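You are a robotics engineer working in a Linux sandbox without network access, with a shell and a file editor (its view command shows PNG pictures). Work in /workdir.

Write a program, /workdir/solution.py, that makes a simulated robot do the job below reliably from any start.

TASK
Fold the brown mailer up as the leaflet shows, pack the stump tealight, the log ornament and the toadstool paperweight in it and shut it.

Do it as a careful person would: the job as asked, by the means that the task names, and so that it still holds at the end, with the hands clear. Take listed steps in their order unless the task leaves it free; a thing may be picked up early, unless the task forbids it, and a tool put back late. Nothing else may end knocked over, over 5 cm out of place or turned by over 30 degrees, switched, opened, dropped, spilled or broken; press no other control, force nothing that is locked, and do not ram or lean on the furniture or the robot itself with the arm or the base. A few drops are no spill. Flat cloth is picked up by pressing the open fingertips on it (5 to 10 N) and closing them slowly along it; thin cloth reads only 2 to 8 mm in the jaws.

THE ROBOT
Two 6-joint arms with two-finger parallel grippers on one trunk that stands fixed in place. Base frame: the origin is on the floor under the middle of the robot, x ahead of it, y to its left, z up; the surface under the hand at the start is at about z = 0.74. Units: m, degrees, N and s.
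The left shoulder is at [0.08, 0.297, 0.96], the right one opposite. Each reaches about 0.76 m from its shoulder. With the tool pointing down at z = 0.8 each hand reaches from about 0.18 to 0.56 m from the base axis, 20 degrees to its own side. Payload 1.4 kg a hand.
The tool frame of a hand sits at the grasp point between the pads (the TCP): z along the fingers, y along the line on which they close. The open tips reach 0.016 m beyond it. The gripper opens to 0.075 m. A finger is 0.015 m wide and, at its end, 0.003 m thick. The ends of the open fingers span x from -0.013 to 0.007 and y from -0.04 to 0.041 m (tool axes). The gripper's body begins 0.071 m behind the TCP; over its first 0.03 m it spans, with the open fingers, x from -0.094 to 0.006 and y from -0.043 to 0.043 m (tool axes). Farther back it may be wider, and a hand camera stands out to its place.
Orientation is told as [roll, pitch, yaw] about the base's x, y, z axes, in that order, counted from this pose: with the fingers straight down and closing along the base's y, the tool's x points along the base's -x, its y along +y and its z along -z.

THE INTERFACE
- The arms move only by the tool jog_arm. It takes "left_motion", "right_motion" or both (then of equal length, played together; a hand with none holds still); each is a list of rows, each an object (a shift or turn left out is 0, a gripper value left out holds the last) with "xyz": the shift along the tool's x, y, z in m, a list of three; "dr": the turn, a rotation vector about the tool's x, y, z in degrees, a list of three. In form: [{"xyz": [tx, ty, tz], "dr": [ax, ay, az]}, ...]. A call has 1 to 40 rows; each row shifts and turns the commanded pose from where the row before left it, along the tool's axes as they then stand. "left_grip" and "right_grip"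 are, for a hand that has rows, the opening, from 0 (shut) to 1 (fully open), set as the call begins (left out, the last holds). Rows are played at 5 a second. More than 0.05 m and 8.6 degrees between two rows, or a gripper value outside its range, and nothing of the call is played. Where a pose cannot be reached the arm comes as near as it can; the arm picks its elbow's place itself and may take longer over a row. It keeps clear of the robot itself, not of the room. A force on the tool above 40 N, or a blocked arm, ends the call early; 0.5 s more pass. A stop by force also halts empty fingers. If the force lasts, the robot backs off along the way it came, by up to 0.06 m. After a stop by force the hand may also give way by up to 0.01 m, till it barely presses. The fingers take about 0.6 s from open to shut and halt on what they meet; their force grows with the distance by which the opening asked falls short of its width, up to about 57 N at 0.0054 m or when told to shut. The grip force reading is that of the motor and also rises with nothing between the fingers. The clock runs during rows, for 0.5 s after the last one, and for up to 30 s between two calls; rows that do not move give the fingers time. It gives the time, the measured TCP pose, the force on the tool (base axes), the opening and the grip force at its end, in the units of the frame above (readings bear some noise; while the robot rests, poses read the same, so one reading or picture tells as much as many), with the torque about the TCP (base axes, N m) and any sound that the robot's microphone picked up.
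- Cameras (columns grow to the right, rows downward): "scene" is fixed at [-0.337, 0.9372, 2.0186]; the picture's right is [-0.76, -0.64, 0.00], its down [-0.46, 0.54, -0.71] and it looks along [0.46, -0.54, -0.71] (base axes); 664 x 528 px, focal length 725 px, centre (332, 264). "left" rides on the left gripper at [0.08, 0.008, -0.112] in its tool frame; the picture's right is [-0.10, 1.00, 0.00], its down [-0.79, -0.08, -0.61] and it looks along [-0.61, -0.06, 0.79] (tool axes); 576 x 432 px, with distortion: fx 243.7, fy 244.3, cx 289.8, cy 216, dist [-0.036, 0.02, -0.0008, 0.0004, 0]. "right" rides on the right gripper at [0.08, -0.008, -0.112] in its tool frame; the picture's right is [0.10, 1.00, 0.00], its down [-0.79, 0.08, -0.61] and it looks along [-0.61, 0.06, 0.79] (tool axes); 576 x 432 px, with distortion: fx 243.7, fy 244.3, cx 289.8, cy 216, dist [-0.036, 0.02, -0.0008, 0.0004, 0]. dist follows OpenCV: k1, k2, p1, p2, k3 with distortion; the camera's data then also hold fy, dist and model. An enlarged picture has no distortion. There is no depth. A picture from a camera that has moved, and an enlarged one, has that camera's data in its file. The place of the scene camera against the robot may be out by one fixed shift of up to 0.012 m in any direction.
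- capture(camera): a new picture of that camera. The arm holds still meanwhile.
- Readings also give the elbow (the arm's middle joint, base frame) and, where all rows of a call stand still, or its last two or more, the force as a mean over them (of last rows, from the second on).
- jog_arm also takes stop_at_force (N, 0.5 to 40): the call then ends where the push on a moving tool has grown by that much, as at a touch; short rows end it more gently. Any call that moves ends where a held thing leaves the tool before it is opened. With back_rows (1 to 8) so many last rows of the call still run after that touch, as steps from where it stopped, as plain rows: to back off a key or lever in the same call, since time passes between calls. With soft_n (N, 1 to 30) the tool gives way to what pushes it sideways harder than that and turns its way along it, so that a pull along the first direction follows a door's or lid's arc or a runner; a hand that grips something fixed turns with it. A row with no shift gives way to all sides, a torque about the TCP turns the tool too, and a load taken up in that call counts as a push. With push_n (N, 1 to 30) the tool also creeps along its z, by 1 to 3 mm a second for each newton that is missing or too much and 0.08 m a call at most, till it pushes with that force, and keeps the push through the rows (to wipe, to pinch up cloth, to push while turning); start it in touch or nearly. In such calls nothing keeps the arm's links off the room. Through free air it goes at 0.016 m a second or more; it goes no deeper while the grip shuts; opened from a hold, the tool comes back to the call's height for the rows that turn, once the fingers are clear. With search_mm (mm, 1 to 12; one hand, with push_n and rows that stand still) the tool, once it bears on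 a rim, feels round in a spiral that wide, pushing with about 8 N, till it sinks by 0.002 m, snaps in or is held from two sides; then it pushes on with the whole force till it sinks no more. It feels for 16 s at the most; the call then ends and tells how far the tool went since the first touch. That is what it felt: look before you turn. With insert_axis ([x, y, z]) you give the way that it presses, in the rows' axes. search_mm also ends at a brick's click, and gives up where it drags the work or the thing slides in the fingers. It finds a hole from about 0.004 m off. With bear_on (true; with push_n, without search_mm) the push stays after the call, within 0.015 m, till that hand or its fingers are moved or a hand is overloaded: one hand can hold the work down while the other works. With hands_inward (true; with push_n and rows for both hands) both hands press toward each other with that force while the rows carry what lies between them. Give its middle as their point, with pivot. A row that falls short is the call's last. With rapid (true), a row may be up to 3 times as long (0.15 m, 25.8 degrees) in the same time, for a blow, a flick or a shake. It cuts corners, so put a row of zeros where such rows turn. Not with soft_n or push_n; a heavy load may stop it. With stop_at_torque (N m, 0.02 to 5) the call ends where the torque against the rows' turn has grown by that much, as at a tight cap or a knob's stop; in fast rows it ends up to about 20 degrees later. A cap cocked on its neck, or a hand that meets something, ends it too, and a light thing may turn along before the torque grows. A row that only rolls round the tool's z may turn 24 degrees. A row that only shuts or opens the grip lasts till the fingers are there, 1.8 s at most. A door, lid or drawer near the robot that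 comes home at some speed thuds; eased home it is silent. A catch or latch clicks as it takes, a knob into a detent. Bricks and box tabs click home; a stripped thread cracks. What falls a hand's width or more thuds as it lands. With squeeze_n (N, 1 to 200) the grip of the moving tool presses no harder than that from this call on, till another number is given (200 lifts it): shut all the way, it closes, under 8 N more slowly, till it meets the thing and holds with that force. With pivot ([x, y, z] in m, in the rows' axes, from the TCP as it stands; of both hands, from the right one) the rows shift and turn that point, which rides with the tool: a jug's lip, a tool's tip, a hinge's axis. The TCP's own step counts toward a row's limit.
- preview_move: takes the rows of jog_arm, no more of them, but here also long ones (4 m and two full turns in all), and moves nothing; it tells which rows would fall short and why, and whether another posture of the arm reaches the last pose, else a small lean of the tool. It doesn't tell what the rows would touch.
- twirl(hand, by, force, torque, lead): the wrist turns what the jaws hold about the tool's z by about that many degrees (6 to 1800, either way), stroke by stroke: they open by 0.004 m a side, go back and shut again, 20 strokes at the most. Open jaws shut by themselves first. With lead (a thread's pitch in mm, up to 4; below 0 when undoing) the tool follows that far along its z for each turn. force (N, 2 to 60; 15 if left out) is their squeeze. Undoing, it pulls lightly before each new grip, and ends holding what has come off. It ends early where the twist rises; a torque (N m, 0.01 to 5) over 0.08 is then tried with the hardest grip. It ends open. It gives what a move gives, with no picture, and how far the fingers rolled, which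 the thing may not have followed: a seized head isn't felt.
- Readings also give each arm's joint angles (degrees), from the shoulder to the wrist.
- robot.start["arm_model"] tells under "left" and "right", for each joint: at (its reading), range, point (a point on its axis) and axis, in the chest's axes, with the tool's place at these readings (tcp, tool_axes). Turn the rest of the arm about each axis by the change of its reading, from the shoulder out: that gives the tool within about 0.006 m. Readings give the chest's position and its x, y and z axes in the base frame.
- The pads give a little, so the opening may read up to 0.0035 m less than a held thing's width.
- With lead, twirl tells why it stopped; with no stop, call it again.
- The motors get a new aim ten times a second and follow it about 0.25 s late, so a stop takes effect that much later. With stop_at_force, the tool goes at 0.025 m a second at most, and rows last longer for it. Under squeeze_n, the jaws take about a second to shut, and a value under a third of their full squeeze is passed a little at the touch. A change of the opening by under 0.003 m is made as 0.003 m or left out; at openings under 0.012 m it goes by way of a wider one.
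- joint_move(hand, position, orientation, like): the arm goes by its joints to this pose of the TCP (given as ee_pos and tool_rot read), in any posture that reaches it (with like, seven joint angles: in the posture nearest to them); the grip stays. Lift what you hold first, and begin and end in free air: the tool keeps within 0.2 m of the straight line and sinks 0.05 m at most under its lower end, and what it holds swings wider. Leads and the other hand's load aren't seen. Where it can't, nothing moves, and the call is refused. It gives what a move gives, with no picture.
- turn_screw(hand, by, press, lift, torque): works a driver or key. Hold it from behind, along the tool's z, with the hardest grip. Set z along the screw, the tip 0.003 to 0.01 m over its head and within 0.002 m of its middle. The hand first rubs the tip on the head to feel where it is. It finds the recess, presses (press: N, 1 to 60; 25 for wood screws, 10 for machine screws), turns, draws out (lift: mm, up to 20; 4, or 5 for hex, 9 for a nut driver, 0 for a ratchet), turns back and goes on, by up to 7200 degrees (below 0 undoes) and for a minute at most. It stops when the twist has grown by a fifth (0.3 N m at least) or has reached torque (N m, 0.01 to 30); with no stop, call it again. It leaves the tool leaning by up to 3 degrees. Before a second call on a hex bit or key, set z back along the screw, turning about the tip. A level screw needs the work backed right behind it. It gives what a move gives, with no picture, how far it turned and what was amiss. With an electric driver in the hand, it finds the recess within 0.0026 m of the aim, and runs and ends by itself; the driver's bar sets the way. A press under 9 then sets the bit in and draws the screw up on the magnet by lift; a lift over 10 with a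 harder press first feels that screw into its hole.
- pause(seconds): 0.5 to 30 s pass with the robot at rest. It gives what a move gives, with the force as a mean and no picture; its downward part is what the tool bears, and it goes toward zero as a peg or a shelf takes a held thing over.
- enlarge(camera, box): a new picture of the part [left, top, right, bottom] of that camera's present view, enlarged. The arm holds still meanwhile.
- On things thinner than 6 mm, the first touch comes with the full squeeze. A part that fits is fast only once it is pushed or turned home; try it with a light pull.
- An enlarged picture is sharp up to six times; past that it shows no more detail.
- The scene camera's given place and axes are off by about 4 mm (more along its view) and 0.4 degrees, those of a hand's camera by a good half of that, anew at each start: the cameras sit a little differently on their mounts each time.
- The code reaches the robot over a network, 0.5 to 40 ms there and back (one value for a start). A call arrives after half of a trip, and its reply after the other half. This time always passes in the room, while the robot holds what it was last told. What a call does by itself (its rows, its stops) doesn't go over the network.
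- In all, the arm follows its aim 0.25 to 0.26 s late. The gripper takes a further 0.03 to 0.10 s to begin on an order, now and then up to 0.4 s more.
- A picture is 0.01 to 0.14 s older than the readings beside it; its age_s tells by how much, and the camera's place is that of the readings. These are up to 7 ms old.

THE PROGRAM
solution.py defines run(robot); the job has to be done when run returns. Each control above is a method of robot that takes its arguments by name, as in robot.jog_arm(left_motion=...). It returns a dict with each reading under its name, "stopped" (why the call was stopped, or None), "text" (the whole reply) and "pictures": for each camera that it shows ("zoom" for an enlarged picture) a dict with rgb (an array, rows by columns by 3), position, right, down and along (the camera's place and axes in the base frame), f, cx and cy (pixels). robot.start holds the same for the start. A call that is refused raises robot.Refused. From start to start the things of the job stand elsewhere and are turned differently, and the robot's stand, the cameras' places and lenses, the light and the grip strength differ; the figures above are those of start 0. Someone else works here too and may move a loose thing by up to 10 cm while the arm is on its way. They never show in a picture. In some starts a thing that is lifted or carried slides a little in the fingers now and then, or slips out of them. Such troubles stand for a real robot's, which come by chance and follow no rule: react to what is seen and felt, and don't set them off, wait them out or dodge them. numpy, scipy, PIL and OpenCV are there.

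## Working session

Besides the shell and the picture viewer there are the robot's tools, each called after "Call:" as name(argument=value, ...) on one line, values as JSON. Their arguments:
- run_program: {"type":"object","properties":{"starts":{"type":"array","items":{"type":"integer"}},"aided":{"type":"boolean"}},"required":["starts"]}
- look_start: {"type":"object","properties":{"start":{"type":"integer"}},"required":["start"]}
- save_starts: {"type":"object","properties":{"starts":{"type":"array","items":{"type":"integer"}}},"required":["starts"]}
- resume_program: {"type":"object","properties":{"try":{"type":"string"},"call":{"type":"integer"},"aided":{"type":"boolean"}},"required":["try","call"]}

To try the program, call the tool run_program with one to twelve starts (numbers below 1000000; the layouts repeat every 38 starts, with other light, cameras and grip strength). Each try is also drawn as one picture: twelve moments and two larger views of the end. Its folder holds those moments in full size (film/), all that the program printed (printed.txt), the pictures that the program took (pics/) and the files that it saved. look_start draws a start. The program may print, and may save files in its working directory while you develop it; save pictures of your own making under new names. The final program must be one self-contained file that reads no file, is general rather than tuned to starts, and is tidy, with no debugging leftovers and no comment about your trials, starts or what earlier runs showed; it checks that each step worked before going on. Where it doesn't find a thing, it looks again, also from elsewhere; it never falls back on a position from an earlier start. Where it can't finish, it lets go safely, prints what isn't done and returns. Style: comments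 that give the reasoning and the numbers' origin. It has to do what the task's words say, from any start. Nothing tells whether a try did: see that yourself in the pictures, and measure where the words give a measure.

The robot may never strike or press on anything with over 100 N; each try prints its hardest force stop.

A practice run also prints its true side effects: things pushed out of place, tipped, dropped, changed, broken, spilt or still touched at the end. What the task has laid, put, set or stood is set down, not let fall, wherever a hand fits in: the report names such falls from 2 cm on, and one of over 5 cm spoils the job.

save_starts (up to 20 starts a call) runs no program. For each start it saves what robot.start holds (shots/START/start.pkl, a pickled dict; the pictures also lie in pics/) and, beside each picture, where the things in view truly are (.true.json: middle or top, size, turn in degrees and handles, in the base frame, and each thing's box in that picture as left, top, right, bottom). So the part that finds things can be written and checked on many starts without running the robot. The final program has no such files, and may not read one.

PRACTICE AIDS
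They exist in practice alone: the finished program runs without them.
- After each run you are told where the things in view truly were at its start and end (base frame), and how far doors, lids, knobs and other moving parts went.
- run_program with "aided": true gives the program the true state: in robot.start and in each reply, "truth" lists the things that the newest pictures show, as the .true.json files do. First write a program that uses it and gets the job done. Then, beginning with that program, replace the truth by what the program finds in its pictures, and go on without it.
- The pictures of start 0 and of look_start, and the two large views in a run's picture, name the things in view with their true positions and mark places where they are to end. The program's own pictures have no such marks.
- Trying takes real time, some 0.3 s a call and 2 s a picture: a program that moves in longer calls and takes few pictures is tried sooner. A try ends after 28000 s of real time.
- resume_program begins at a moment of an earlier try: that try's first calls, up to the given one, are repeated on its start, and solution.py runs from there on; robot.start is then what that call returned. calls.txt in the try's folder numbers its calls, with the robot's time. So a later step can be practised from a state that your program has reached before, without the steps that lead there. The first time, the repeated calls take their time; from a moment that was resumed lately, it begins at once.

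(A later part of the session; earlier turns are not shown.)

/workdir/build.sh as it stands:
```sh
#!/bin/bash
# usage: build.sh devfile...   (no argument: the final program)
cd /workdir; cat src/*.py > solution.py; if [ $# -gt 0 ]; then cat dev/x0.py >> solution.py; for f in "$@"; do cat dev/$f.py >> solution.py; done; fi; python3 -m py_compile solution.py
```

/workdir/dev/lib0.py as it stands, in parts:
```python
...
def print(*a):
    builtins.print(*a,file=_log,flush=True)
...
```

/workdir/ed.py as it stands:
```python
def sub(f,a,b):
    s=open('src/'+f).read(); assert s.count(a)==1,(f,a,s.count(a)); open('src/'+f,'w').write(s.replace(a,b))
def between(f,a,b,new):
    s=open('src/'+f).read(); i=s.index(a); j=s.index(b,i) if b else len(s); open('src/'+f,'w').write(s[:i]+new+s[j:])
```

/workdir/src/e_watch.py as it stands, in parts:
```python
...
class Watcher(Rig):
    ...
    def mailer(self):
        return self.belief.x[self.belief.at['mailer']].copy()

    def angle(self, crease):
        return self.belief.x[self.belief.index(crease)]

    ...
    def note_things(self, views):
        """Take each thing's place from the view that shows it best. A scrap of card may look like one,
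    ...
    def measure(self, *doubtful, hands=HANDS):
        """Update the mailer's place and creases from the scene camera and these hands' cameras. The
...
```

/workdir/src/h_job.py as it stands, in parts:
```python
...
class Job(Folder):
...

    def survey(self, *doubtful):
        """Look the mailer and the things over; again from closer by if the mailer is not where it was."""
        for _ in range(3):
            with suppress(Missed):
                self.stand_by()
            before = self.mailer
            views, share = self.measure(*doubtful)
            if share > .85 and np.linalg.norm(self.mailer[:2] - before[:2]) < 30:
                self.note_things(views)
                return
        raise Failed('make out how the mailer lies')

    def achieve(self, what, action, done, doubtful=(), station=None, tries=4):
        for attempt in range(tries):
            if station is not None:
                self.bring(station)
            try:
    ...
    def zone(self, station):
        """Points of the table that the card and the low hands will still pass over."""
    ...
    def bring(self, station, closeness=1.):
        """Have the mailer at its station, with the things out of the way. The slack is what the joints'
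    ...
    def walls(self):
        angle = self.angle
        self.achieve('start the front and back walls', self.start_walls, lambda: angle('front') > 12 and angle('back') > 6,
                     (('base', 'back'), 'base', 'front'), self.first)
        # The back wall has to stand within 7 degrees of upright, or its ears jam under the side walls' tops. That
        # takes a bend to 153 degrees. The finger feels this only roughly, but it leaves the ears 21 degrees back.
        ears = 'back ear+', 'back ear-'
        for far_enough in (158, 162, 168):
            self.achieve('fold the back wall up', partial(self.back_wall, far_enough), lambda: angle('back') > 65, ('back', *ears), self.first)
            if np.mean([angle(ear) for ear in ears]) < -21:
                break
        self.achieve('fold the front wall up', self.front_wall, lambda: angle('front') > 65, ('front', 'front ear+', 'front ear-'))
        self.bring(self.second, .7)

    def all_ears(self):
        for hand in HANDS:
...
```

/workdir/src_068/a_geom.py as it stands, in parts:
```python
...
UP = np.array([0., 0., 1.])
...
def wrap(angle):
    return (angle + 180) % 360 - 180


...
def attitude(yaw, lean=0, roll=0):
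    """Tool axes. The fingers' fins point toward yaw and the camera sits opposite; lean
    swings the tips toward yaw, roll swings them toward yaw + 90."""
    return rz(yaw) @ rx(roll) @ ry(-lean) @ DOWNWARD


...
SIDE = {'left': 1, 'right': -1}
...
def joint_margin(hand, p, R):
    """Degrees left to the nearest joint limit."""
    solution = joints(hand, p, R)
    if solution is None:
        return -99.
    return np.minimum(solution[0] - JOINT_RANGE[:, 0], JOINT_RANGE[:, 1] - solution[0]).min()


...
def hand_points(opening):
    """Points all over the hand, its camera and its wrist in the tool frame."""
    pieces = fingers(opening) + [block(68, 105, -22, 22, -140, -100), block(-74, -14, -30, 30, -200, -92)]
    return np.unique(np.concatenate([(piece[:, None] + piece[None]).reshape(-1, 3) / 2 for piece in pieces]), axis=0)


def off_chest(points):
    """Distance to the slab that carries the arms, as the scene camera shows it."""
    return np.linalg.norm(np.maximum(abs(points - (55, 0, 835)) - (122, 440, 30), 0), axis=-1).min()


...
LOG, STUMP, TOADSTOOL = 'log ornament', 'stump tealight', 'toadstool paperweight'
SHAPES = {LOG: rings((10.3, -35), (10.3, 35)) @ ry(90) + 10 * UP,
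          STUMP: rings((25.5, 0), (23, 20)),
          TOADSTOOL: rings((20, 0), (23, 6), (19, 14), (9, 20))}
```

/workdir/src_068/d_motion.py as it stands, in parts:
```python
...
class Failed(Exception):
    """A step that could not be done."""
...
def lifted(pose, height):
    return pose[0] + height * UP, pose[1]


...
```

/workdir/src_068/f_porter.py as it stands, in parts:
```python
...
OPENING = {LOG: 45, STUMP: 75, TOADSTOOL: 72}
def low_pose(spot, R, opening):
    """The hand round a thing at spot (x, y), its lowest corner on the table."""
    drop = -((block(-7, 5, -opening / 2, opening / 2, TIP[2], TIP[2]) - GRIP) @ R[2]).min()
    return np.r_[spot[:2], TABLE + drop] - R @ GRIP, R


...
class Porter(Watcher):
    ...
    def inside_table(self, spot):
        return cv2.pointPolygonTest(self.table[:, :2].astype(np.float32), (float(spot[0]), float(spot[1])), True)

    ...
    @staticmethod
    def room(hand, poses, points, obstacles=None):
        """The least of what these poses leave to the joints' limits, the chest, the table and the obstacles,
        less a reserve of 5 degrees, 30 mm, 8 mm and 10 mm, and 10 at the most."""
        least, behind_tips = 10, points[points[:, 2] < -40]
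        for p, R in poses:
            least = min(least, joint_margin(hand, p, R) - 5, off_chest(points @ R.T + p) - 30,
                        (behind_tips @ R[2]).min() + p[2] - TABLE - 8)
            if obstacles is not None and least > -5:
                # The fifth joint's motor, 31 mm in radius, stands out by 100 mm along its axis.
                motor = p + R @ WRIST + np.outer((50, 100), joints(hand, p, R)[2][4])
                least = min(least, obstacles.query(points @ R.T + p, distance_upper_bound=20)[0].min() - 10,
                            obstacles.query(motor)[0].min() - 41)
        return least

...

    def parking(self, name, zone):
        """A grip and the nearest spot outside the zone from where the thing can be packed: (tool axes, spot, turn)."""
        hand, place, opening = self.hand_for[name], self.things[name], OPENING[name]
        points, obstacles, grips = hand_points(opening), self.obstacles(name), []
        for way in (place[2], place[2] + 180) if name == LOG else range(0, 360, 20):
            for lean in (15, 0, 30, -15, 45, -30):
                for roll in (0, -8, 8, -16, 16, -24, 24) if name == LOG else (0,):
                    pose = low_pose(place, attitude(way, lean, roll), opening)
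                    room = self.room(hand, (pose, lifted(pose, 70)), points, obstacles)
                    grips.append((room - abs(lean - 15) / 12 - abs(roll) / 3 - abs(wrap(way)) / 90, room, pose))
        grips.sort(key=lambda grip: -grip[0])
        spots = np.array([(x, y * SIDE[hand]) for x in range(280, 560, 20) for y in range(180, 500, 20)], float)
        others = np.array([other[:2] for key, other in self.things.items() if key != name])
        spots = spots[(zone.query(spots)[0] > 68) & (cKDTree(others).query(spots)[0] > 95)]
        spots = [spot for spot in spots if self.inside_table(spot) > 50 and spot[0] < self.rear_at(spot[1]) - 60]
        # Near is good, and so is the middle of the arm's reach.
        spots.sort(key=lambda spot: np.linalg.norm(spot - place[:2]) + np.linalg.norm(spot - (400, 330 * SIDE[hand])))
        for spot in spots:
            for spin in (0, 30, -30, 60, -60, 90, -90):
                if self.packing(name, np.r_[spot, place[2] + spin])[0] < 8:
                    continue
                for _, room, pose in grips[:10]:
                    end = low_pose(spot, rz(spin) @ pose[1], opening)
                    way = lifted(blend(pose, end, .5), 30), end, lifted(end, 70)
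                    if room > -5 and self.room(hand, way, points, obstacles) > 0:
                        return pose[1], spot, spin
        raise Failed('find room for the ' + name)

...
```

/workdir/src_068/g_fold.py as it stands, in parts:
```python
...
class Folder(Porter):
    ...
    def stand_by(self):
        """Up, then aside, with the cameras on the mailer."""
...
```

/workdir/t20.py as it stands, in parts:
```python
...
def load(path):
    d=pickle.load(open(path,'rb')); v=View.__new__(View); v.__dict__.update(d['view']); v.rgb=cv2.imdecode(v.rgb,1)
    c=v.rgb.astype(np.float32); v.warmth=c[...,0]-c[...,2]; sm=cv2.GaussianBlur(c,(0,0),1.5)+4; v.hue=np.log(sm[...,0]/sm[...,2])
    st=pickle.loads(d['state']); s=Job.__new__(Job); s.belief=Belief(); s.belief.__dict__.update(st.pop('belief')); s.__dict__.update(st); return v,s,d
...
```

```bash
cd /workdir; cat src/b_belief.py; cat t26.py; echo ------; cat t27.py; echo -----; cat t20.py; echo ----; cat resume.sh; echo ---; cat dev/x0.py; grep -n "def off_chest" -A14 src/a_geom.py
```

```text
# ------------------------------------------------- what is known of the errors

def tool_reading(reply, hand):
    roll, pitch, yaw = reply[hand + '_tool_rot']
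    return np.array(reply[hand + '_ee_pos']) * 1000, rz(yaw) @ ry(pitch) @ rx(roll) @ DOWNWARD


def hinge_twist(point, axis):
    """(w, v) such that a point X moves by w x X + v for each degree about this axis."""
    return np.radians(np.r_[axis, cross(point, axis)])


class Belief:
    """A Gaussian over the arms' and cameras' errors, the mailer's place and its crease angles.

    The hands lie several degrees off their readings, mostly through offsets of the joints and
    flex under the arm's weight. Every picture of the mailer, whose shape is known, measures that."""

    def __init__(self):
        terms = [('scene', 0, [5, 5, 7, .5, .5, .5]),           # shift and turn, as the cameras are specified
                 ('jitter', 0, [1] * 6),                        # what is left over, anew for each picture
                 ('mailer', 0, [300, 300, 180]),
                 ('creases', 0, [.2] * len(CREASES))]
        for hand in HANDS:
            terms += [(hand + ' offset', 0, [3] * 6),
                      (hand + ' flex', [0, .05, 0, .55, .75, 2], [.01, .1, .1, .3, .3, 1]),     # degrees per N m
                      (hand + ' foot', [0, 0, 0, 0, -.6, 0], [9, 7, 5, .4, .4, .01]),
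                      (hand + ' mount', 0, [1.5, 1.5, 2.5, .2, .2, .2])]
        self.at, means, spreads = {}, [], []
        for name, mean, spread in terms:
            self.at[name] = slice(len(means), len(means) + len(spread))
            means += list(np.broadcast_to(mean, len(spread)))
            spreads += spread
        self.x, self.P = np.array(means, float), np.diag(np.square(spreads))

    def index(self, crease):
        return self.at['creases'].start + CREASES.index(crease)

    def reset(self, where, mean, spread):
        """Forget these terms and start them anew."""
        where = np.atleast_1d(np.arange(len(self.x))[where])
        self.P[where, :] = self.P[:, where] = 0
        self.x[where], self.P[where, where] = mean, np.square(spread)

    def loosen(self, where, spread):
        where = np.atleast_1d(np.arange(len(self.x))[where])
        self.P[where, where] += np.square(spread)

    def angles(self, x=None):
        return dict(zip(CREASES, (self.x if x is None else x)[self.at['creases']]))

    def frame(self, x=None):
        """The mailer's (R, t) in the base frame."""
        cx, cy, yaw = (self.x if x is None else x)[self.at['mailer']]
        return rz(yaw), np.array([cx, cy, TABLE])

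    def arm_error(self, hand, p, R, x):
        """The rigid motion (Q, t) from the read to the true hand, and its twists by the terms."""
        twists = np.zeros((len(x), 6))
        solution = joints(hand, p, R)
        if solution is None:
            return np.eye(3), np.zeros(3), twists
        _, points, axes = solution
        # The links' weights in N, where they act, and the last joint that carries each.
        weights = ((14.4, points[1:3].mean(0), 1), (9.6, points[2:4].mean(0), 2), (4.6, points[3:5].mean(0), 3),
                   (3.9, points[4], 4), (7.4, p + R @ [-40, 0, -100], 5))
        foot = x[self.at[hand + ' foot']]
        Q = turn(foot[3:])
        t = points[0] - Q @ points[0] + foot[:3]
        twists[self.at[hand + ' foot']] = np.r_[np.eye(6)[3:], [hinge_twist(points[0], a) for a in np.eye(3)]]
        for j, (offset, flex) in enumerate(zip(x[self.at[hand + ' offset']], x[self.at[hand + ' flex']])):
            torque = sum(-w * cross(c - points[j], UP) @ axes[j] for w, c, last in weights if last >= j) / 1000
            twist = hinge_twist(Q @ points[j] + t, Q @ axes[j])
            twists[self.at[hand + ' offset'].start + j] = twist
            twists[self.at[hand + ' flex'].start + j] = twist * torque
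            step = turn(axes[j] * (offset + flex * torque))
            Q, t = Q @ step, t + Q @ (points[j] - step @ points[j])
        return Q, t, twists

    def true_pose(self, hand, p, R):
        Q, t, _ = self.arm_error(hand, p, R, self.x)
        return Q @ p + t, Q @ R

    def read_pose(self, hand, p, R):
        """The reading at which the hand truly has this pose."""
        guess = p, R
        for _ in range(4):
            Q, t, _ = self.arm_error(hand, *guess, self.x)
            guess = Q.T @ (p - t), Q.T @ R
        return guess

    def camera(self, view, x):
        """The true place and axes of a view's camera, and their twists by the terms."""
        if view.name == 'scene':
            Q, t, twists = np.eye(3), np.zeros(3), np.zeros((len(x), 6))
        else:
            Q, t, twists = self.arm_error(view.name, *view.tool, x)
        c, R = Q @ view.position + t, Q @ view.axes
        for term in ('scene' if view.name == 'scene' else view.name + ' mount', 'jitter'):
            error = x[self.at[term]]
            c, R = c + R @ error[:3], R @ turn(error[3:])
            twists[self.at[term]] = np.r_[np.c_[np.zeros((3, 3)), R.T], [hinge_twist(c, a) for a in R.T]]
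        return c, R, twists

    def panels(self, x):
        """Per panel its (R, t) in the base frame and its twists by the terms."""
        M, origin = self.frame(x)
        slide = np.zeros((len(x), 6))
        slide[self.at['mailer']] = [*np.eye(6)[3:5], hinge_twist(origin, UP)]
        placed = {}
        for name, (R, t) in fold(self.angles(x)).items():
            R, t = M @ R, M @ t + origin
            parent, point, axis, _ = PANELS[name]
            twists = (placed[parent][2] if parent else slide).copy()
            twists[self.index(name)] = hinge_twist(R @ point + t, R @ axis)
            placed[name] = R, t, twists
        return placed
exec(open('t20.py').read().split("if __name__")[0])
run='runs/071_start1032'; v,s,d=load(run+'/view051.pkl'); s.note_things([v]); print(s.things, min(x for x in range(100,600,5) if s.inside_table((x,283))>0))
pl=s.things[LOG]; pts=hand_points(45); ob=s.obstacles(LOG)
for way in (pl[2],pl[2]+180):
  for lean in (15,0,-15,30):
    o=''
    for roll in (-32,-24,-16,16,24,32):
        p,R=low_pose(pl,attitude(way,lean,roll),45); o+=' | r%d j%d c%d t%d'%(roll,min(joint_margin('left',p,R),joint_margin('left',p+70*UP,R)),min(off_chest(pts@R.T+p),off_chest(pts@R.T+p+70*UP)),(pts[pts[:,2]<-40]@R[2]).min()+p[2]-TABLE)
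    print(int(wrap(way)),lean,o)
print('feasible ways by x (opening 60)'); pts=hand_points(60)
for y in (100,283,400):
  for x in (205,212,220,228,236):
    print(y,x,[(w,max((round(s.room('left',(q:=low_pose((x,y),attitude(w,l,r),60),lifted(q,70)),pts)),l,r) for l in (15,0,30,-15,45,-30,-22) for r in (0,-8,8,-16,16,-24,24))[0]) for w in range(0,91,15)])
------
exec(open('t20.py').read().split("if __name__")[0])
def up(pose,h,s): return pose[0]+(s*max(0,h-16),0,h),pose[1]
for name,ways in ((LOG,range(0,180,15)),(STUMP,None)):
  op=OPENING[name]; pts=hand_points(op)
  for x in (196,204,212,220,228,236):
    for s in (0,.7):
      def best(ws): return max((round(Porter.room('left',[up(low_pose((x,283),attitude(w,l,r),op),h,s) for h in (0,26,70)],pts)),r) for w in ws for l in (15,0,30,-15,-30) for r in ((0,-8,8,-16,16,-24,24,-32,32) if name==LOG else (0,)))
      print(name[:3],x,s,' '.join('%d/%d'%best((w,w+180)) for w in ways) if ways else best(range(0,360,20)))
-----
import sys,glob,pickle
for f in sorted(glob.glob('/workdir/src/*.py')): exec(open(f).read())
np.set_printoptions(precision=2,suppress=True,linewidth=200)
def load(path):
    d=pickle.load(open(path,'rb')); v=View.__new__(View); v.__dict__.update(d['view']); v.rgb=cv2.imdecode(v.rgb,1)
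    c=v.rgb.astype(np.float32); v.warmth=c[...,0]-c[...,2]; sm=cv2.GaussianBlur(c,(0,0),1.5)+4; v.hue=np.log(sm[...,0]/sm[...,2])
    st=pickle.loads(d['state']); s=Job.__new__(Job); s.belief=Belief(); s.belief.__dict__.update(st.pop('belief')); s.__dict__.update(st); return v,s,d
if __name__=='__main__':
    run=glob.glob('runs/'+sys.argv[1]+'*')[0]; _,s,d=load(sorted(glob.glob(run+'/view*.pkl'))[-1]); print(s.hues,s.things,d['things'])
    ims=[]
    for n in sys.argv[2:]:
        v,_,_=load('%s/view%03d.pkl'%(run,int(n))); g=s.sight(v); out=card_outlines(s.mailer,{})
        ev=g.evidence.copy(); F=find_things(g,out); print(n,v.name,{k[:3]:(round(q,2),p) for k,(q,p) in F.items()})
        known=g.valid&(cv2.dilate(g.mask(out),np.ones((7,7)))==0)
        t=d['things'][LOG]; print('   fit at truth',{k[:3]:fit_thing(g,known,k,t[:2]) for k in SHAPES})
        e,seen=g.on_grid(g.evidence,10); core,around=(cv2.filter2D(e*seen,-1,k/k.sum()) for k in (disc(8),disc(55)-np.pad(disc(45),2)))
        i,j=np.round((t[:2]-GRID[0,0])/CELL).astype(int); print('   core',core[i-4:i+5,j-4:j+5].max(),'around',around[i,j],'seen',seen[i,j])
        u=g.pixels(np.r_[t[:2],750.]).astype(int); x0,y0=max(0,u[0]-50),max(0,u[1]-40)
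        crop=lambda im:cv2.resize(im[y0:y0+80,x0:x0+100],(400,320),interpolation=cv2.INTER_NEAREST)
        ims.append(np.vstack([crop(np.clip(v.rgb[...,::-1]*1.5,0,255).astype(np.uint8)),crop(cv2.cvtColor((127+120*ev).astype(np.uint8),cv2.COLOR_GRAY2BGR))]))
    cv2.imwrite('v/a.png',np.hstack(ims))
----
#!/bin/bash
# usage: resume.sh runprefix mark|callnumber devfile...
cd /workdir; r=$(ls -d runs/$1* | head -1); m=$2; shift; shift; ./build.sh "$@"
python3 - <<F
import zlib,base64,pickle
if '$m'.isdigit():
    f=open('$r/states.pkl','rb'); b=None
    while True:
        try: n,x=pickle.load(f)
        except EOFError: break
        if n==int('$m'): b=x
else: b=open('$r/mark_$m.pkl','rb').read()
open('solution.py','a').write('\nSTATE=%r\n'%base64.b64encode(zlib.compress(b)))
print('$r','call',pickle.loads(b)['call'])
F
---


# ---- development helpers
import builtins, pickle, time, sys, traceback
np.set_printoptions(precision=1, suppress=True, linewidth=200)
_log = open('log.txt', 'w')
_states = open('states.pkl', 'wb') if _log.name == 'log.txt' else None
def log(*a): builtins.print(*a, file=_log, flush=True)
TN = {'front wall': 'front', 'back wall': 'back', 'lid': 'lid', 'tuck flap': 'tuck'}
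for _a, _e in (('right', '+'), ('left', '-')):
    TN.update({_a + ' front ear': 'front ear' + _e, _a + ' back ear': 'back ear' + _e, _a + ' outer wall': 'outer' + _e, _a + ' wall top': 'top' + _e, _a + ' inner wall': 'inner' + _e, _a + ' wing': 'wing' + _e, _a + ' lid wing': 'wing' + _e})
def true_angles(r):
    d = {TN.get(t['name'][13:], t['name']): t['now'] for t in r.get('truth', []) if 'now' in t}
    m = true_mailer(r)
    return d if m is None else {**d, 'base': m[3]}
def true_mailer(r):
    for t in r.get('truth', []):
        if t['name'] == 'brown mailer': return np.array([t['centre'][0] * 1000, t['centre'][1] * 1000, t['yaw'], t['tilt']])
def true_things(r): return {t['name']: np.r_[np.array(t['centre']) * 1000, t['yaw'], t['tilt']] for t in r.get('truth', []) if t['name'] in SHAPES}
def abbr(k): return k.replace('front ear', 'fe').replace('back ear', 'be').replace('outer', 'o').replace('inner', 'i').replace('top', 't').replace('wing', 'w').replace('front', 'F').replace('back', 'B')
def short(d, lim=1.5): return ' '.join('%s%d' % (abbr(k) + ':', round(d[k])) for k in CREASES if k in d and abs(d[k]) > lim)
def ints(a): return '-' if a is None else '(' + ','.join('%d' % round(k) for k in a) + ')'
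STATE = None; UNTIL = None
class Spy:
    def __init__(s, robot): s.robot = robot; s.n = 0; s.start = s.last = {**robot.start, 'pictures': {'scene': None, **robot.start.get('pictures', {})}}; s.Refused = robot.Refused; s.angles = {}; s.things = {}
    def __getattr__(s, name):
        def call(**kw):
            r = getattr(s.robot, name)(**kw); s.n += 1; s.last = r; s.angles.update(true_angles(r)); s.things.update(true_things(r))
            odd = [l for l in r['text'].split('\n') if l and not l.startswith(('time', 'left_', 'right_', 'chest', 'stops so far', 'left joints allow', 'right joints allow'))]
            if odd and name not in ('capture', 'enlarge'): log('!! #%d' % s.n, name, len(kw.get('left_motion', kw.get('right_motion', ()))), ' | '.join(odd)[:300])
            return r
        return call
class Lab(Job):
    step = 0
    def __init__(s, robot):
        super().__init__(Spy(robot))
        if STATE: s.restore()
    def state(s):
        return pickle.dumps({**{k: v for k, v in s.__dict__.items() if k not in ('robot', 'reply', 'last_fit', 'belief')}, 'call': s.robot.n, 'belief': s.belief.__dict__, 'scene0': {**s.scene0, 'rgb': s.scene0['rgb'].shape}})
    def mark(s, name):
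        log('MARK', name, s.robot.n, '%.0fs' % s.reply['time']); open('mark_%s.pkl' % name, 'wb').write(s.state())
    def restore(s):
        import zlib, base64
        d = pickle.loads(zlib.decompress(base64.b64decode(STATE))); s.belief.__dict__.update(d.pop('belief')); s.robot.n = d.pop('call'); s.__dict__.update(d)
        s.scene0['rgb'] = np.zeros(s.scene0['rgb'], np.uint8)
    def move(s, paths, *a, **kw):
        f = sys._getframe(1)
        while f.f_code.co_name in ('steer', 'pinch', '<lambda>', 'brace'): f = f.f_back
        for h, w in paths.items():
            m = min(joint_margin(h, *p) for p in w)
            if m < 0: log('   MARGIN', f.f_code.co_name, h, round(m), [None if joints(h, *p) is None else ints(joints(h, *p)[0]) for p in w if joint_margin(h, *p) == m][:1])
        pickle.dump((s.robot.n, s.state()), _states); _states.flush()
        try: super().move(paths, *a, **kw)
        finally: s.say(f.f_code.co_name + ':%d' % s.robot.n, list(paths) or list(kw.get('grip', ())))
    def say(s, tag, hands=()):
        r = s.reply; o = ['  %.0fs' % r['time'], tag]; W, og = s.bench()
        for h in hands:
            m = np.array([1, SIDE[h], 1]); p, R = s.goal[h]
            o += [h[0].upper(), ints(m * (W.T @ (p + R @ TIP - og))) + '>' + ints(s.spot(h)), 'F' + ints(-m * (W.T @ s.force(h))), 'w%.1f' % s.opening(h)]
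        log(*o, '|', short(true_angles(r)), ints(true_mailer(r)), *[k[0] + ints(v) for k, v in true_things(r).items() if 'take' in tag or 'pack' in tag or 'park' in tag or 'set_down' in tag])
    def shot(s, u=0, v=0, z=20, radius=130):
        return s.look('scene', s.scene_box(s.place((u, v, z)), radius))
    def look(s, camera, box=None):
        v = super().look(camera, box); v.call = s.robot.n
        pickle.dump(dict(view={**{k: x for k, x in v.__dict__.items() if k not in ('warmth', 'hue')}, 'rgb': cv2.imencode('.png', v.rgb)[1]}, state=s.state(), angles=dict(s.robot.angles), things=dict(s.robot.things),
                         reply={k: x for k, x in s.robot.last.items() if k != 'pictures'}), open('view%03d.pkl' % s.robot.n, 'wb'))
        return v
    def observe(s, view, *a, **kw):
        sh = super().observe(view, *a, **kw); s.shares = getattr(s, 'shares', '')[-80:] + ' %.2f' % sh
        return sh
    def calibrate(s):
        super().calibrate(); log('CAL', s.shares, ints(s.mailer), ints(true_mailer(s.robot.start)), s.hues)
    def plan_stations(s):
        super().plan_stations(); log('PLAN', s.first, s.second, 'foot', s.rear_at(np.arange(-300, 301, 100)), 'table y', s.table[:, 1].min(), s.table[:, 1].max(), {k[0]: (ints(v), s.hand_for[k][0], ints(s.robot.things.get(k))) for k, v in s.things.items()})
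    def measure(s, *d, **kw):
        s.shares = ''; m0 = s.mailer; n = s.robot.n + 1; views, share = super().measure(*d, **kw); tr = s.robot.angles; a = s.belief.angles()
        log('SEE', n, s.shares, 'card%d' % (100 * share), ints(s.mailer), 'moved', ints(s.mailer - m0), ' '.join('%s=%d/%s' % (abbr(k), round(a[k]), round(tr[k]) if k in tr else '?') for k in dict.fromkeys(k for g in d for k in np.atleast_1d(g))),
            '| err', short({k: v - tr[k] for k, v in a.items() if k in tr}, 5.5))
        return views, share
    def achieve(s, what, action, *a, **kw):
        def act(k): log('TRY', what, k, s.robot.n); action(k)
        super().achieve(what, act, *a, **kw)
    def withdraw(s): log('!! WITHDRAW', [f.name + ':%d' % f.lineno for f in traceback.extract_tb(sys.exc_info()[2])][-4:]); super().withdraw()
    def park(s, name, zone): log('PARK', name, ints(s.things[name])); super().park(name, zone)
    def pack(s, name): log('PACK', name, ints(s.things[name])); super().pack(name)
    def search(s, name): log('!! SEARCH', name); return super().search(name)
def run(robot):
    s = Lab(robot); s.STEPS = list(Job.STEPS)
    try:
        for k in range(s.step, len(s.STEPS)):
            s.step = k; s.mark(s.STEPS[k])
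            if s.STEPS[k] == UNTIL: return
            getattr(s, s.STEPS[k])()
        s.shot(0, 0, 50, 120); log('DONE', s.robot.n, '%.0fs' % s.reply['time'], short(s.robot.angles))
    except Failed as e: s.withdraw(); log('FAILED', e); print('FAILED', e)
    except Exception: log('CRASH', traceback.format_exc()); print('CRASH')
148:def off_chest(points):
149-    """Distance to the slab that carries the arms, as the scene camera shows it."""
150-    return np.linalg.norm(np.maximum(abs(points - (55, 0, 835)) - (122, 440, 30), 0), axis=-1).min()
151-
152-
153-# ----------------------------------------------------------------- the mailer
154-
155-# The blank, measured on enlarged pictures of it lying flat. Its frame has the origin on the
156-# table under the middle of the base, u along the base's length and v toward the lid.
157-TABLE = 740.
158-CARD = 3.
159-
160-
161-def cut_blank():
162-    """name: (parent panel, a point of the crease, its axis, outline), parents first."""
```

```bash
cd /workdir; rm -rf src_071; cp -r src src_071; python3 - <<'F'
exec(open('ed.py').read())
between('h_job.py','    def survey(self, *doubtful):','    def achieve(','''    def survey(self, *doubtful):
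        """Look the mailer and the things over; again from closer by if the mailer is not where it was.
        If too little of it shows where it should, a wall has given way within its crease's play."""
        for need in (.85, .85, .8, .75):
            with suppress(Missed):
                self.stand_by()
            before = self.mailer
            views, share = self.measure(*doubtful)
            if share < need:
                doubtful += tuple(wall for wall in ('front', 'back') if self.angle(wall) > 30 and wall not in doubtful)
            elif np.linalg.norm(self.mailer[:2] - before[:2]) < 30:
                self.note_things(views)
                return
        raise Failed('make out how the mailer lies')

''')
sub('h_job.py',"""        self.bring(self.second, .7)
""","""        self.bring(self.second, .7)
        self.survey('front', 'back')
""")
sub('f_porter.py','''    def room(hand, poses, points, obstacles=None):
        """The least of what these poses leave to the joints' limits, the chest, the table and the obstacles,
        less a reserve of 5 degrees, 30 mm, 8 mm and 10 mm, and 10 at the most."""''','''    def room(hand, poses, points, obstacles=None, chest=30):
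        """The least of what these poses leave to the joints' limits, the chest, the table and the obstacles,
        less a reserve of 5 degrees, chest mm, 8 mm and 10 mm, and 10 at the most."""''')
sub('f_porter.py','off_chest(points @ R.T + p) - 30,','off_chest(points @ R.T + p) - chest,')
between('f_porter.py','    def parking(self, name, zone):','        spots = np.array([(x, y * SIDE[hand])','''    def grips(self, name, obstacles):
        """The ten best poses from which to take a thing off the table. Where it lies so near the robot
        that there is none, the reserve to the chest is given up bit by bit, till some 10 mm are left."""
        hand, place, opening = self.hand_for[name], self.things[name], OPENING[name]
        points, options = hand_points(opening), []
        for chest in (30, 22, 14):
            for way in (place[2], place[2] + 180) if name == LOG else range(0, 360, 20):
                for lean in (15, 0, 30, -15, 45, -30):
                    for roll in (0, -8, 8, -16, 16, -24, 24) if name == LOG else (0,):
                        pose = low_pose(place, attitude(way, lean, roll), opening)
                        room = self.room(hand, (pose, lifted(pose, 70)), points, obstacles, chest)
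                        if room > -5:
                            options.append((room - abs(lean - 15) / 12 - abs(roll) / 3 - abs(wrap(way)) / 90, pose))
            if options:
                break
        return [pose for _, pose in sorted(options, key=lambda option: -option[0])[:10]]

    def parking(self, name, zone):
        """A grip and the nearest spot outside the zone from where the thing can be packed: (tool axes, spot, turn)."""
        hand, place, opening = self.hand_for[name], self.things[name], OPENING[name]
        points, obstacles = hand_points(opening), self.obstacles(name)
        grips = self.grips(name, obstacles)
''')
sub('f_porter.py','''                for _, room, pose in grips[:10]:''','''                for pose in grips:''')
sub('f_porter.py','''if room > -5 and self.room(hand, way, points, obstacles) > 0:''','''if self.room(hand, way, points, obstacles) > 0:''')
F
cat > t28.py <<'F'
exec(open('t20.py').read().split("if __name__")[0])
import time
run='runs/071_start1032'; v,s,d=load(run+'/view051.pkl'); s.note_things([v]); print(s.things)
t=time.time(); R,spot,spin=s.parking(LOG,s.zone(s.first)); print(R,spot,spin,time.time()-t)
pl=s.things[LOG]; p,R=low_pose(pl,R,45); pts=hand_points(45); print(off_chest(pts@R.T+p),off_chest(pts@R.T+p+70*UP),joint_margin('left',p,R))
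# coverage of places near the robot
for name in SHAPES:
  for y in (150,283,400):
    o=''
    for x in (195,205,215,225,235,250):
        n=0
        for yaw in ((0,30,60,90,120,150) if name==LOG else (0,)):
            keep=dict(s.things); s.things={name:np.array([x,y,yaw],float)}; s.hand_for[name]='left'
            n+=bool(s.grips(name,None)); s.things=keep
        o+=' %d:%d'%(x,n)
    print(name[:5],y,o)
print('edge',min(x for x in range(100,600,5) if s.inside_table((x,283))>0))
F
python3 t28.py; ./S 071_start1032 | tail -20; grep -n "take\|travel" runs/071_start1032/log.txt | tail
```

```text
{'toadstool paperweight': array([ 262.8, -388.2,    0. ]), 'log ornament': array([215.6, 281.8,  72.5]), 'stump tealight': array([354.8, 132.8,   0. ])}
[[ 0.19  0.87 -0.45]
 [ 0.95 -0.27 -0.13]
 [-0.24 -0.41 -0.88]] [380. 360.] 0 0.07190799713134766
15.520377921740106 13.343029470961284 19.750752731129168
log o 150  195:0 205:1 215:6 225:6 235:6 250:6
log o 283  195:0 205:1 215:6 225:6 235:6 250:6
log o 400  195:0 205:1 215:6 225:6 235:6 250:6
stump 150  195:0 205:1 215:1 225:1 235:1 250:1
stump 283  195:0 205:1 215:1 225:1 235:1 250:1
stump 400  195:0 205:1 215:1 225:1 235:1 250:1
toads 150  195:0 205:1 215:1 225:1 235:1 250:1
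toads 283  195:0 205:1 215:1 225:1 235:1 250:1
toads 400  195:0 205:1 215:1 225:1 235:1 250:1
edge 150
20:  38s travel:47 L (210,327,66)>(210,326,68) F(0,0,-1) w44.9 |  (319,-148,-53,0)
21:  39s take:49 L (211,326,27)>(211,324,29) F(0,1,-1) w44.9 |  (319,-148,-53,0) s(359,133,750,-81,0) l(239,271,750,-108,0) t(267,-382,750,165,0)
22:  40s take:50 L (211,326,27)>(210,325,26) F(0,0,-1) w44.9 |  (319,-148,-53,0) s(359,133,750,-81,0) l(219,283,750,-108,0) t(267,-382,750,165,0)
23:!! WITHDRAW ['park:1314', 'take:1260', 'choose_grip:1312', 'parking:1234']
```

```bash
cd /workdir; python3 - <<'F'
import pickle
f=open('runs/071_start1032/states.pkl','rb'); ns=[]
while True:
    try: n,x=pickle.load(f); ns.append(n)
    except EOFError: break
print(ns[-10:])
F
tail -8 runs/071_start1032/calls.txt; ./resume.sh 071_start1032 51 none; ls runs | tail -14
```

```text
[42, 46, 48, 49, 52, 53, 54, 56, 57, 58]
52 41.6 s joint_move
53 42.9 s jog_arm
54 43.6 s jog_arm
55 45.1 s jog_arm
56 45.9 s joint_move
57 47.2 s jog_arm
58 48.1 s jog_arm
59 48.8 s jog_arm
069_start1045
069_start1046
070_start1044
071_start1023
071_start1025
071_start1028
071_start1032
071_start1034
071_start1037
071_start1038
071_start1041
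071_start1042
071_start1044
072_start1032
Traceback (most recent call last):
  File "<stdin>", line 9, in <module>
TypeError: a bytes-like object is required, not 'NoneType'
```

```bash
cd /workdir; ./resume.sh 071_start1032 58 none; ./S 071_start1034 | tail -12; ls runs/071_start1034/*.pkl | grep mark
```

```text
runs/071_start1032 call 58
runs/071_start1034/mark_set_up.pkl
runs/071_start1034/mark_walls.pkl
```

Call:
resume_program(try="071_start1032", call=58, aided=true)

```text
start 1032: the program ran to its end; ended at 787 s after 507 calls; force stops 0; side effects: none; picture: runs/073_start1032/film.png
truly, at the start (base frame, m): brown mailer middle [0.319, -0.148, 0.741], turned -53.0 degrees; stump tealight middle [0.359, 0.133, 0.75], turned -81.0 degrees; brown mailer inside top [0.322, -0.145, 0.743], turned -53.0 degrees; log ornament middle [0.292, 0.24, 0.75], turned -110.0 degrees; toadstool paperweight middle [0.267, -0.382, 0.75], turned 165.0 degrees; brown mailer right wall top middle [0.413, -0.272, 0.741], turned to 0.0 degrees (shut 90.0, open 0.0); brown mailer right outer wall middle [0.393, -0.246, 0.741], turned to -0.0 degrees (shut 90.0, open 0.0); brown mailer right inner wall middle [0.432, -0.298, 0.741], turned to 0.0 degrees (shut 90.0, open 0.0); brown mailer right front ear middle [0.322, -0.288, 0.741], turned to -0.0 degrees (shut 90.0, open 0.0); brown mailer left lid wing middle [0.389, 0.035, 0.741], turned to 0.0 degrees (shut 90.0, open 0.0); brown mailer left back ear middle [0.316, -0.008, 0.741], turned to 0.0 degrees (shut 90.0, open 0.0); brown mailer right back ear middle [0.453, -0.189, 0.741], turned to 0.0 degrees (shut 90.0, open 0.0); brown mailer left inner wall middle [0.206, 0.003, 0.741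], turned to 0.0 degrees (shut 90.0, open 0.0); brown mailer left wall top middle [0.225, -0.023, 0.741], turned to 0.0 degrees (shut 90.0, open 0.0); brown mailer front wall middle [0.252, -0.198, 0.741], turned to 0.0 degrees (shut 90.0, open 0.0); brown mailer left outer wall middle [0.245, -0.049, 0.741], turned to -0.0 degrees (shut 90.0, open 0.0)
truly, at the end (base frame, m): brown mailer middle [0.43, -0.003, 0.741], turned -90.0 degrees; brown mailer right wall top middle [0.43, -0.093, 0.8], turned to 92.9 degrees (shut 90.0, open 0.0); brown mailer left wall top middle [0.43, 0.087, 0.8], turned to 93.4 degrees (shut 90.0, open 0.0); brown mailer right outer wall middle [0.429, -0.097, 0.771], turned to 89.5 degrees (shut 90.0, open 0.0); brown mailer right front ear middle [0.399, -0.093, 0.77], turned to 89.5 degrees (shut 90.0, open 0.0); brown mailer left outer wall middle [0.43, 0.09, 0.771], turned to 89.5 degrees (shut 90.0, open 0.0); brown mailer right lid wing middle [0.43, -0.083, 0.777], turned to 95.0 degrees (shut 90.0, open 0.0); brown mailer right inner wall middle [0.43, -0.09, 0.771], turned to 86.4 degrees (shut 90.0, open 0.0); brown mailer left lid wing middle [0.431, 0.077, 0.777], turned to 94.9 degrees (shut 90.0, open 0.0); brown mailer left inner wall middle [0.43, 0.083, 0.771], turned to 85.9 degrees (shut 90.0, open 0.0); brown mailer lid middle [0.43, -0.003, 0.798], turned to 91.4 degrees (shut 90.0, open 0.0); brown mailer front wall middle [0.375, -0.003, 0.771], turned to 89.3 degrees (shut 90.0, open 0.0); brown mailer tuck flap middle [0.378, -0.003, 0.77], turned to 88.1 degrees (shut 90.0, open 0.0); brown mailer back wall middle [0.483, -0.003, 0.771], turned to 91.1 degrees (shut 90.0, open 0.0); mailer leaflet middle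 [0.695, -0.037, 0.873], turned -96.0 degrees
truly, parts that move: brown mailer right wall top turns from 90 (shut) to 0 (open) degrees: 0 at the start, -0.4 to 95 on the way, 92.9 at the end; brown mailer right outer wall turns from 90 (shut) to 0 (open) degrees: -0 at the start, -0 to 97.7 on the way, 89.5 at the end; brown mailer right inner wall turns from 90 (shut) to 0 (open) degrees: 0 at the start, 0 to 111.3 on the way, 86.4 at the end; brown mailer right front ear turns from 90 (shut) to 0 (open) degrees: -0 at the start, -17.8 to 172 on the way, 89.5 at the end; brown mailer left lid wing turns from 90 (shut) to 0 (open) degrees: 0 at the start, 0 to 172 on the way, 94.9 at the end; brown mailer left back ear turns from 90 (shut) to 0 (open) degrees: 0 at the start, -60.2 to 172 on the way, 89.5 at the end; brown mailer right back ear turns from 90 (shut) to 0 (open) degrees: 0 at the start, -60.2 to 161.9 on the way, 89.5 at the end; brown mailer left inner wall turns from 90 (shut) to 0 (open) degrees: 0 at the start, -1.1 to 110.9 on the way, 85.9 at the end
```

```bash
cd /workdir; ./S 073_start1032 | cut -c1-220 | head -30; grep -n "PARK\|SEE\|!!\|DONE" runs/073_start1032/log.txt | cut -c1-200 | head -50; diff -rq src src_071; tail -c 300 solution.py | cut -c1-120
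```

```text
19:SEE 110  0.85 0.69 0.68 card97 (315,-148,-53) moved (0,0,0)  | err 
20:PARK stump tealight (356,133,0)
34:SEE 128  0.88 0.71 0.70 card98 (315,-148,-53) moved (0,0,0)  | err 
45:SEE 141  0.72 0.70 0.73 card99 (346,-69,-16) moved (-9,-22,-11)  | err 
54:SEE 152  0.77 0.70 0.73 card99 (356,-37,-4) moved (-4,-2,-4)  | err 
59:SEE 157  0.73 0.69 card98 (356,-38,-4) moved (0,0,0) base=0/0 B=0/0 | err 
65:SEE 164  0.71 0.72 card99 (356,-39,-4) moved (0,-1,0) base=5/5 B=5/5 | err 
66:!! WITHDRAW ['achieve:1959', 'act:2204', 'start_walls:1560']
74:SEE 175  0.73 0.69 0.66 card98 (359,-39,-4) moved (3,0,0) base=6/6 B=6/6 F=-2/-1 | err 
78:SEE 180  0.71 0.63 card99 (359,-39,-4) moved (0,-1,0) base=6/6 B=6/6 | err 
84:SEE 187  0.68 0.64 card98 (359,-40,-4) moved (0,0,0) base=10/9 B=10/9 | err 
94:SEE 198  0.73 0.67 0.64 card99 (357,-36,-4) moved (-2,4,1) base=10/10 B=10/10 F=20/21 | err 
111:SEE 216  0.71 0.74 0.63 card98 (357,-37,-4) moved (0,-1,0) B=85/85 be+=-26/-29 be-=-27/-29 | err 
124:SEE 230  0.49 0.42 0.51 card96 (358,-31,-3) moved (1,5,1) F=78/76 fe+=-3/-5 fe-=-10/-5 | err B:10
133:SEE 241  0.69 0.52 0.55 card97 (421,0,-90) moved (1,0,0)  | err 
135:SEE 245  0.73 0.72 0.69 card94 (421,0,-90) moved (0,0,0) F=74/76 B=75/77 | err 
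151:SEE 261  0.78 0.64 0.72 card96 (420,0,-90) moved (0,0,0) be-=84/89 fe-=85/86 F=64/66 B=74/75 | err 
166:SEE 277  0.51 0.47 0.47 card95 (421,0,-90) moved (0,0,0) be+=91/82 fe+=80/89 F=59/62 B=43/62 | err B:-19 fe+:-9 be+:9
176:SEE 287  0.51 0.42 card94 (420,-1,-90) moved (-1,-1,0) i-=16/18 | err B:-18 fe+:-9 be+:10
183:SEE 295  0.40 0.38 0.43 card95 (421,0,-90) moved (1,1,0) o-=44/44 i-=26/20 | err B:-19 fe+:-12 be+:10 i-:7
192:SEE 305  0.34 0.36 card94 (420,2,-90) moved (-1,2,0) i+=14/20 | err B:-17 fe+:-12 be+:10 i+:-6 i-:7
199:SEE 313  0.41 0.42 0.42 card96 (420,0,-90) moved (0,-2,0) o+=45/46 i+=21/21 | err B:-19 fe+:-12 be+:9 i-:6
222:!! #336 jog_arm 4 heard: click, click
234:SEE 347  0.71 0.48 0.54 card98 (427,1,-89) moved (7,1,1) o+=86/90 | err 
253:!! #367 jog_arm 4 heard: click, click
265:SEE 378  0.66 0.46 0.64 card98 (434,-1,-91) moved (7,-2,-1) o-=89/90 | err t-:-6
284:SEE 399  0.64 0.56 0.59 card99 (434,-1,-90) moved (0,0,0)  | err t-:-6
285:PARK log ornament (217,282,71)
299:SEE 417  0.68 0.57 0.60 card99 (434,-2,-90) moved (0,-1,0)  | err t+:-6 t-:-6
317:SEE 438  0.68 0.54 0.58 card98 (434,-1,-90) moved (0,1,0)  | err be+:-8 t+:-6
336:SEE 460  0.58 0.50 0.64 card99 (434,-1,-90) moved (0,1,0)  | err be+:-9 be-:-9
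360:SEE 484  0.64 0.49 0.57 card99 (437,-2,-91) moved (3,-1,0) w+=92/95 | err be+:-10 fe-:-6 be-:-10 t-:-6
383:SEE 508  0.62 0.42 0.56 card99 (439,-2,-91) moved (2,0,0) w-=92/95 | err be+:-10 i+:6 fe-:-6 be-:-11 t-:-6 i-:6
393:SEE 519  0.52 0.48 0.56 card99 (426,-2,-91) moved (6,-2,-1)  | err be+:-10 t+:-6 i+:6 fe-:-6 be-:-11 t-:-7 i-:7
435:SEE 562  0.54 0.38 0.42 card98 (426,-4,-90) moved (0,-2,0) lid=86/91 tuck=87/88 | err fe+:-6 be+:-10 t+:-6 i+:6 fe-:-6 be-:-10 t-:-8 i-:7
436:DONE 565 786s F:89 B:91 lid:91 tuck:88 fe+:90 be+:90 w+:95 o+:90 t+:93 i+:86 fe-:90 be-:90 w-:95 o-:90 t-:93 i-:86
Files src/f_porter.py and src_071/f_porter.py differ
Files src/h_job.py and src_071/h_job.py differ
g8d6mdBFe7O8oe+MYCer3Amc1wbAXe5/fWD8BddLENAP7d9pk1WQqHLJp88gqFBxWqlg1cnl1FOsBHseAiOBVaSl/YKLwAx0Pl0NtOqPOD/uyoDjX0GJ1dNe
```

View /workdir/runs/073_start1032/film.png

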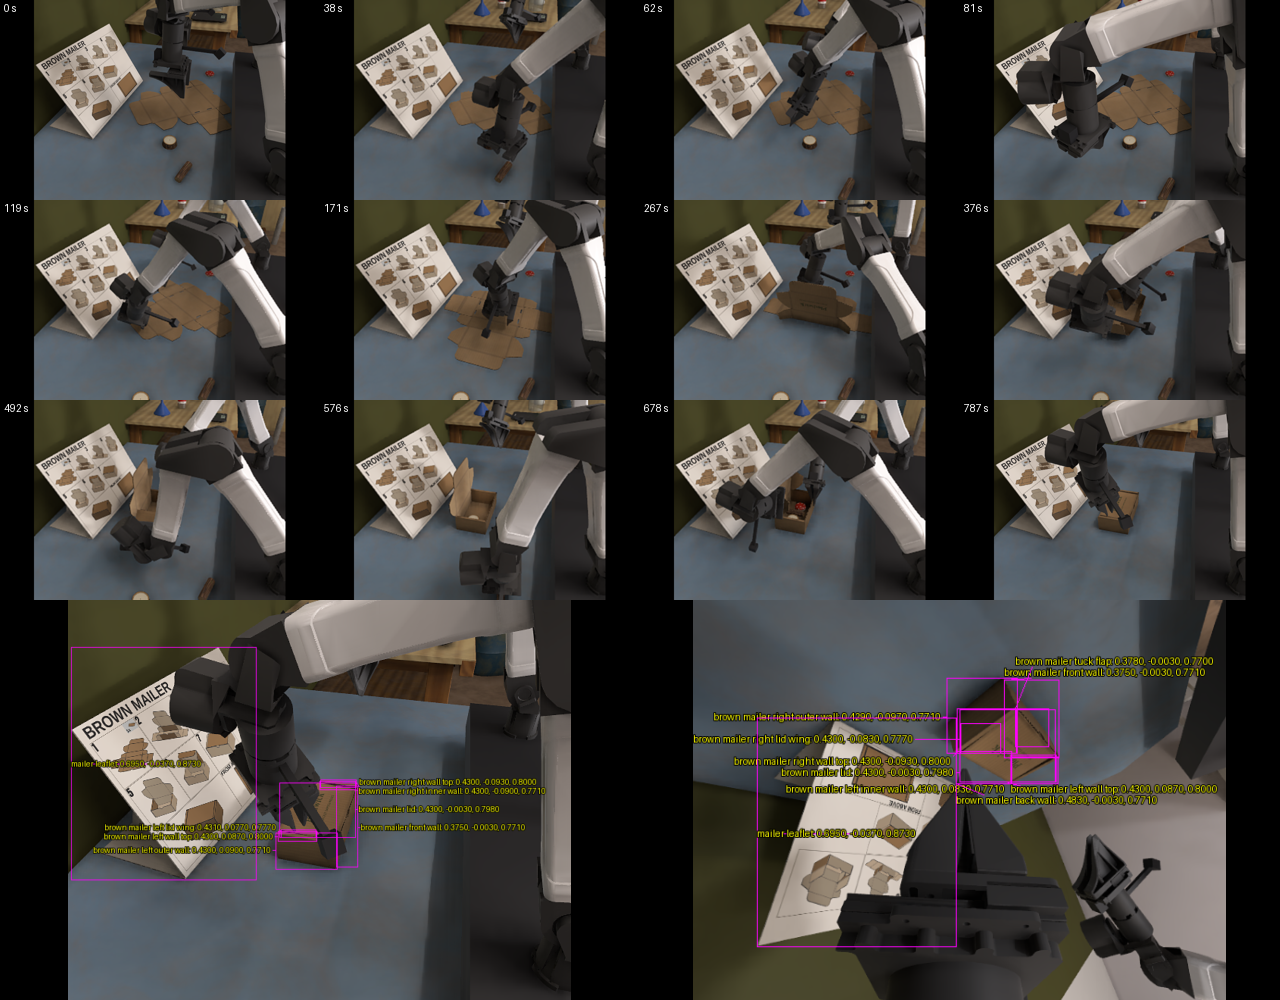

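```bash
cd /workdir; ./build.sh; cp solution.py final_074.py; rm -rf src_074; cp -r src src_074; grep -c "class Lab\|truth\|pickle" solution.py; python3 -m pyflakes solution.py 2>&1 | head; wc -l solution.py
```

```text
0
python3.13: No module named pyflakes
2123 solution.py
```

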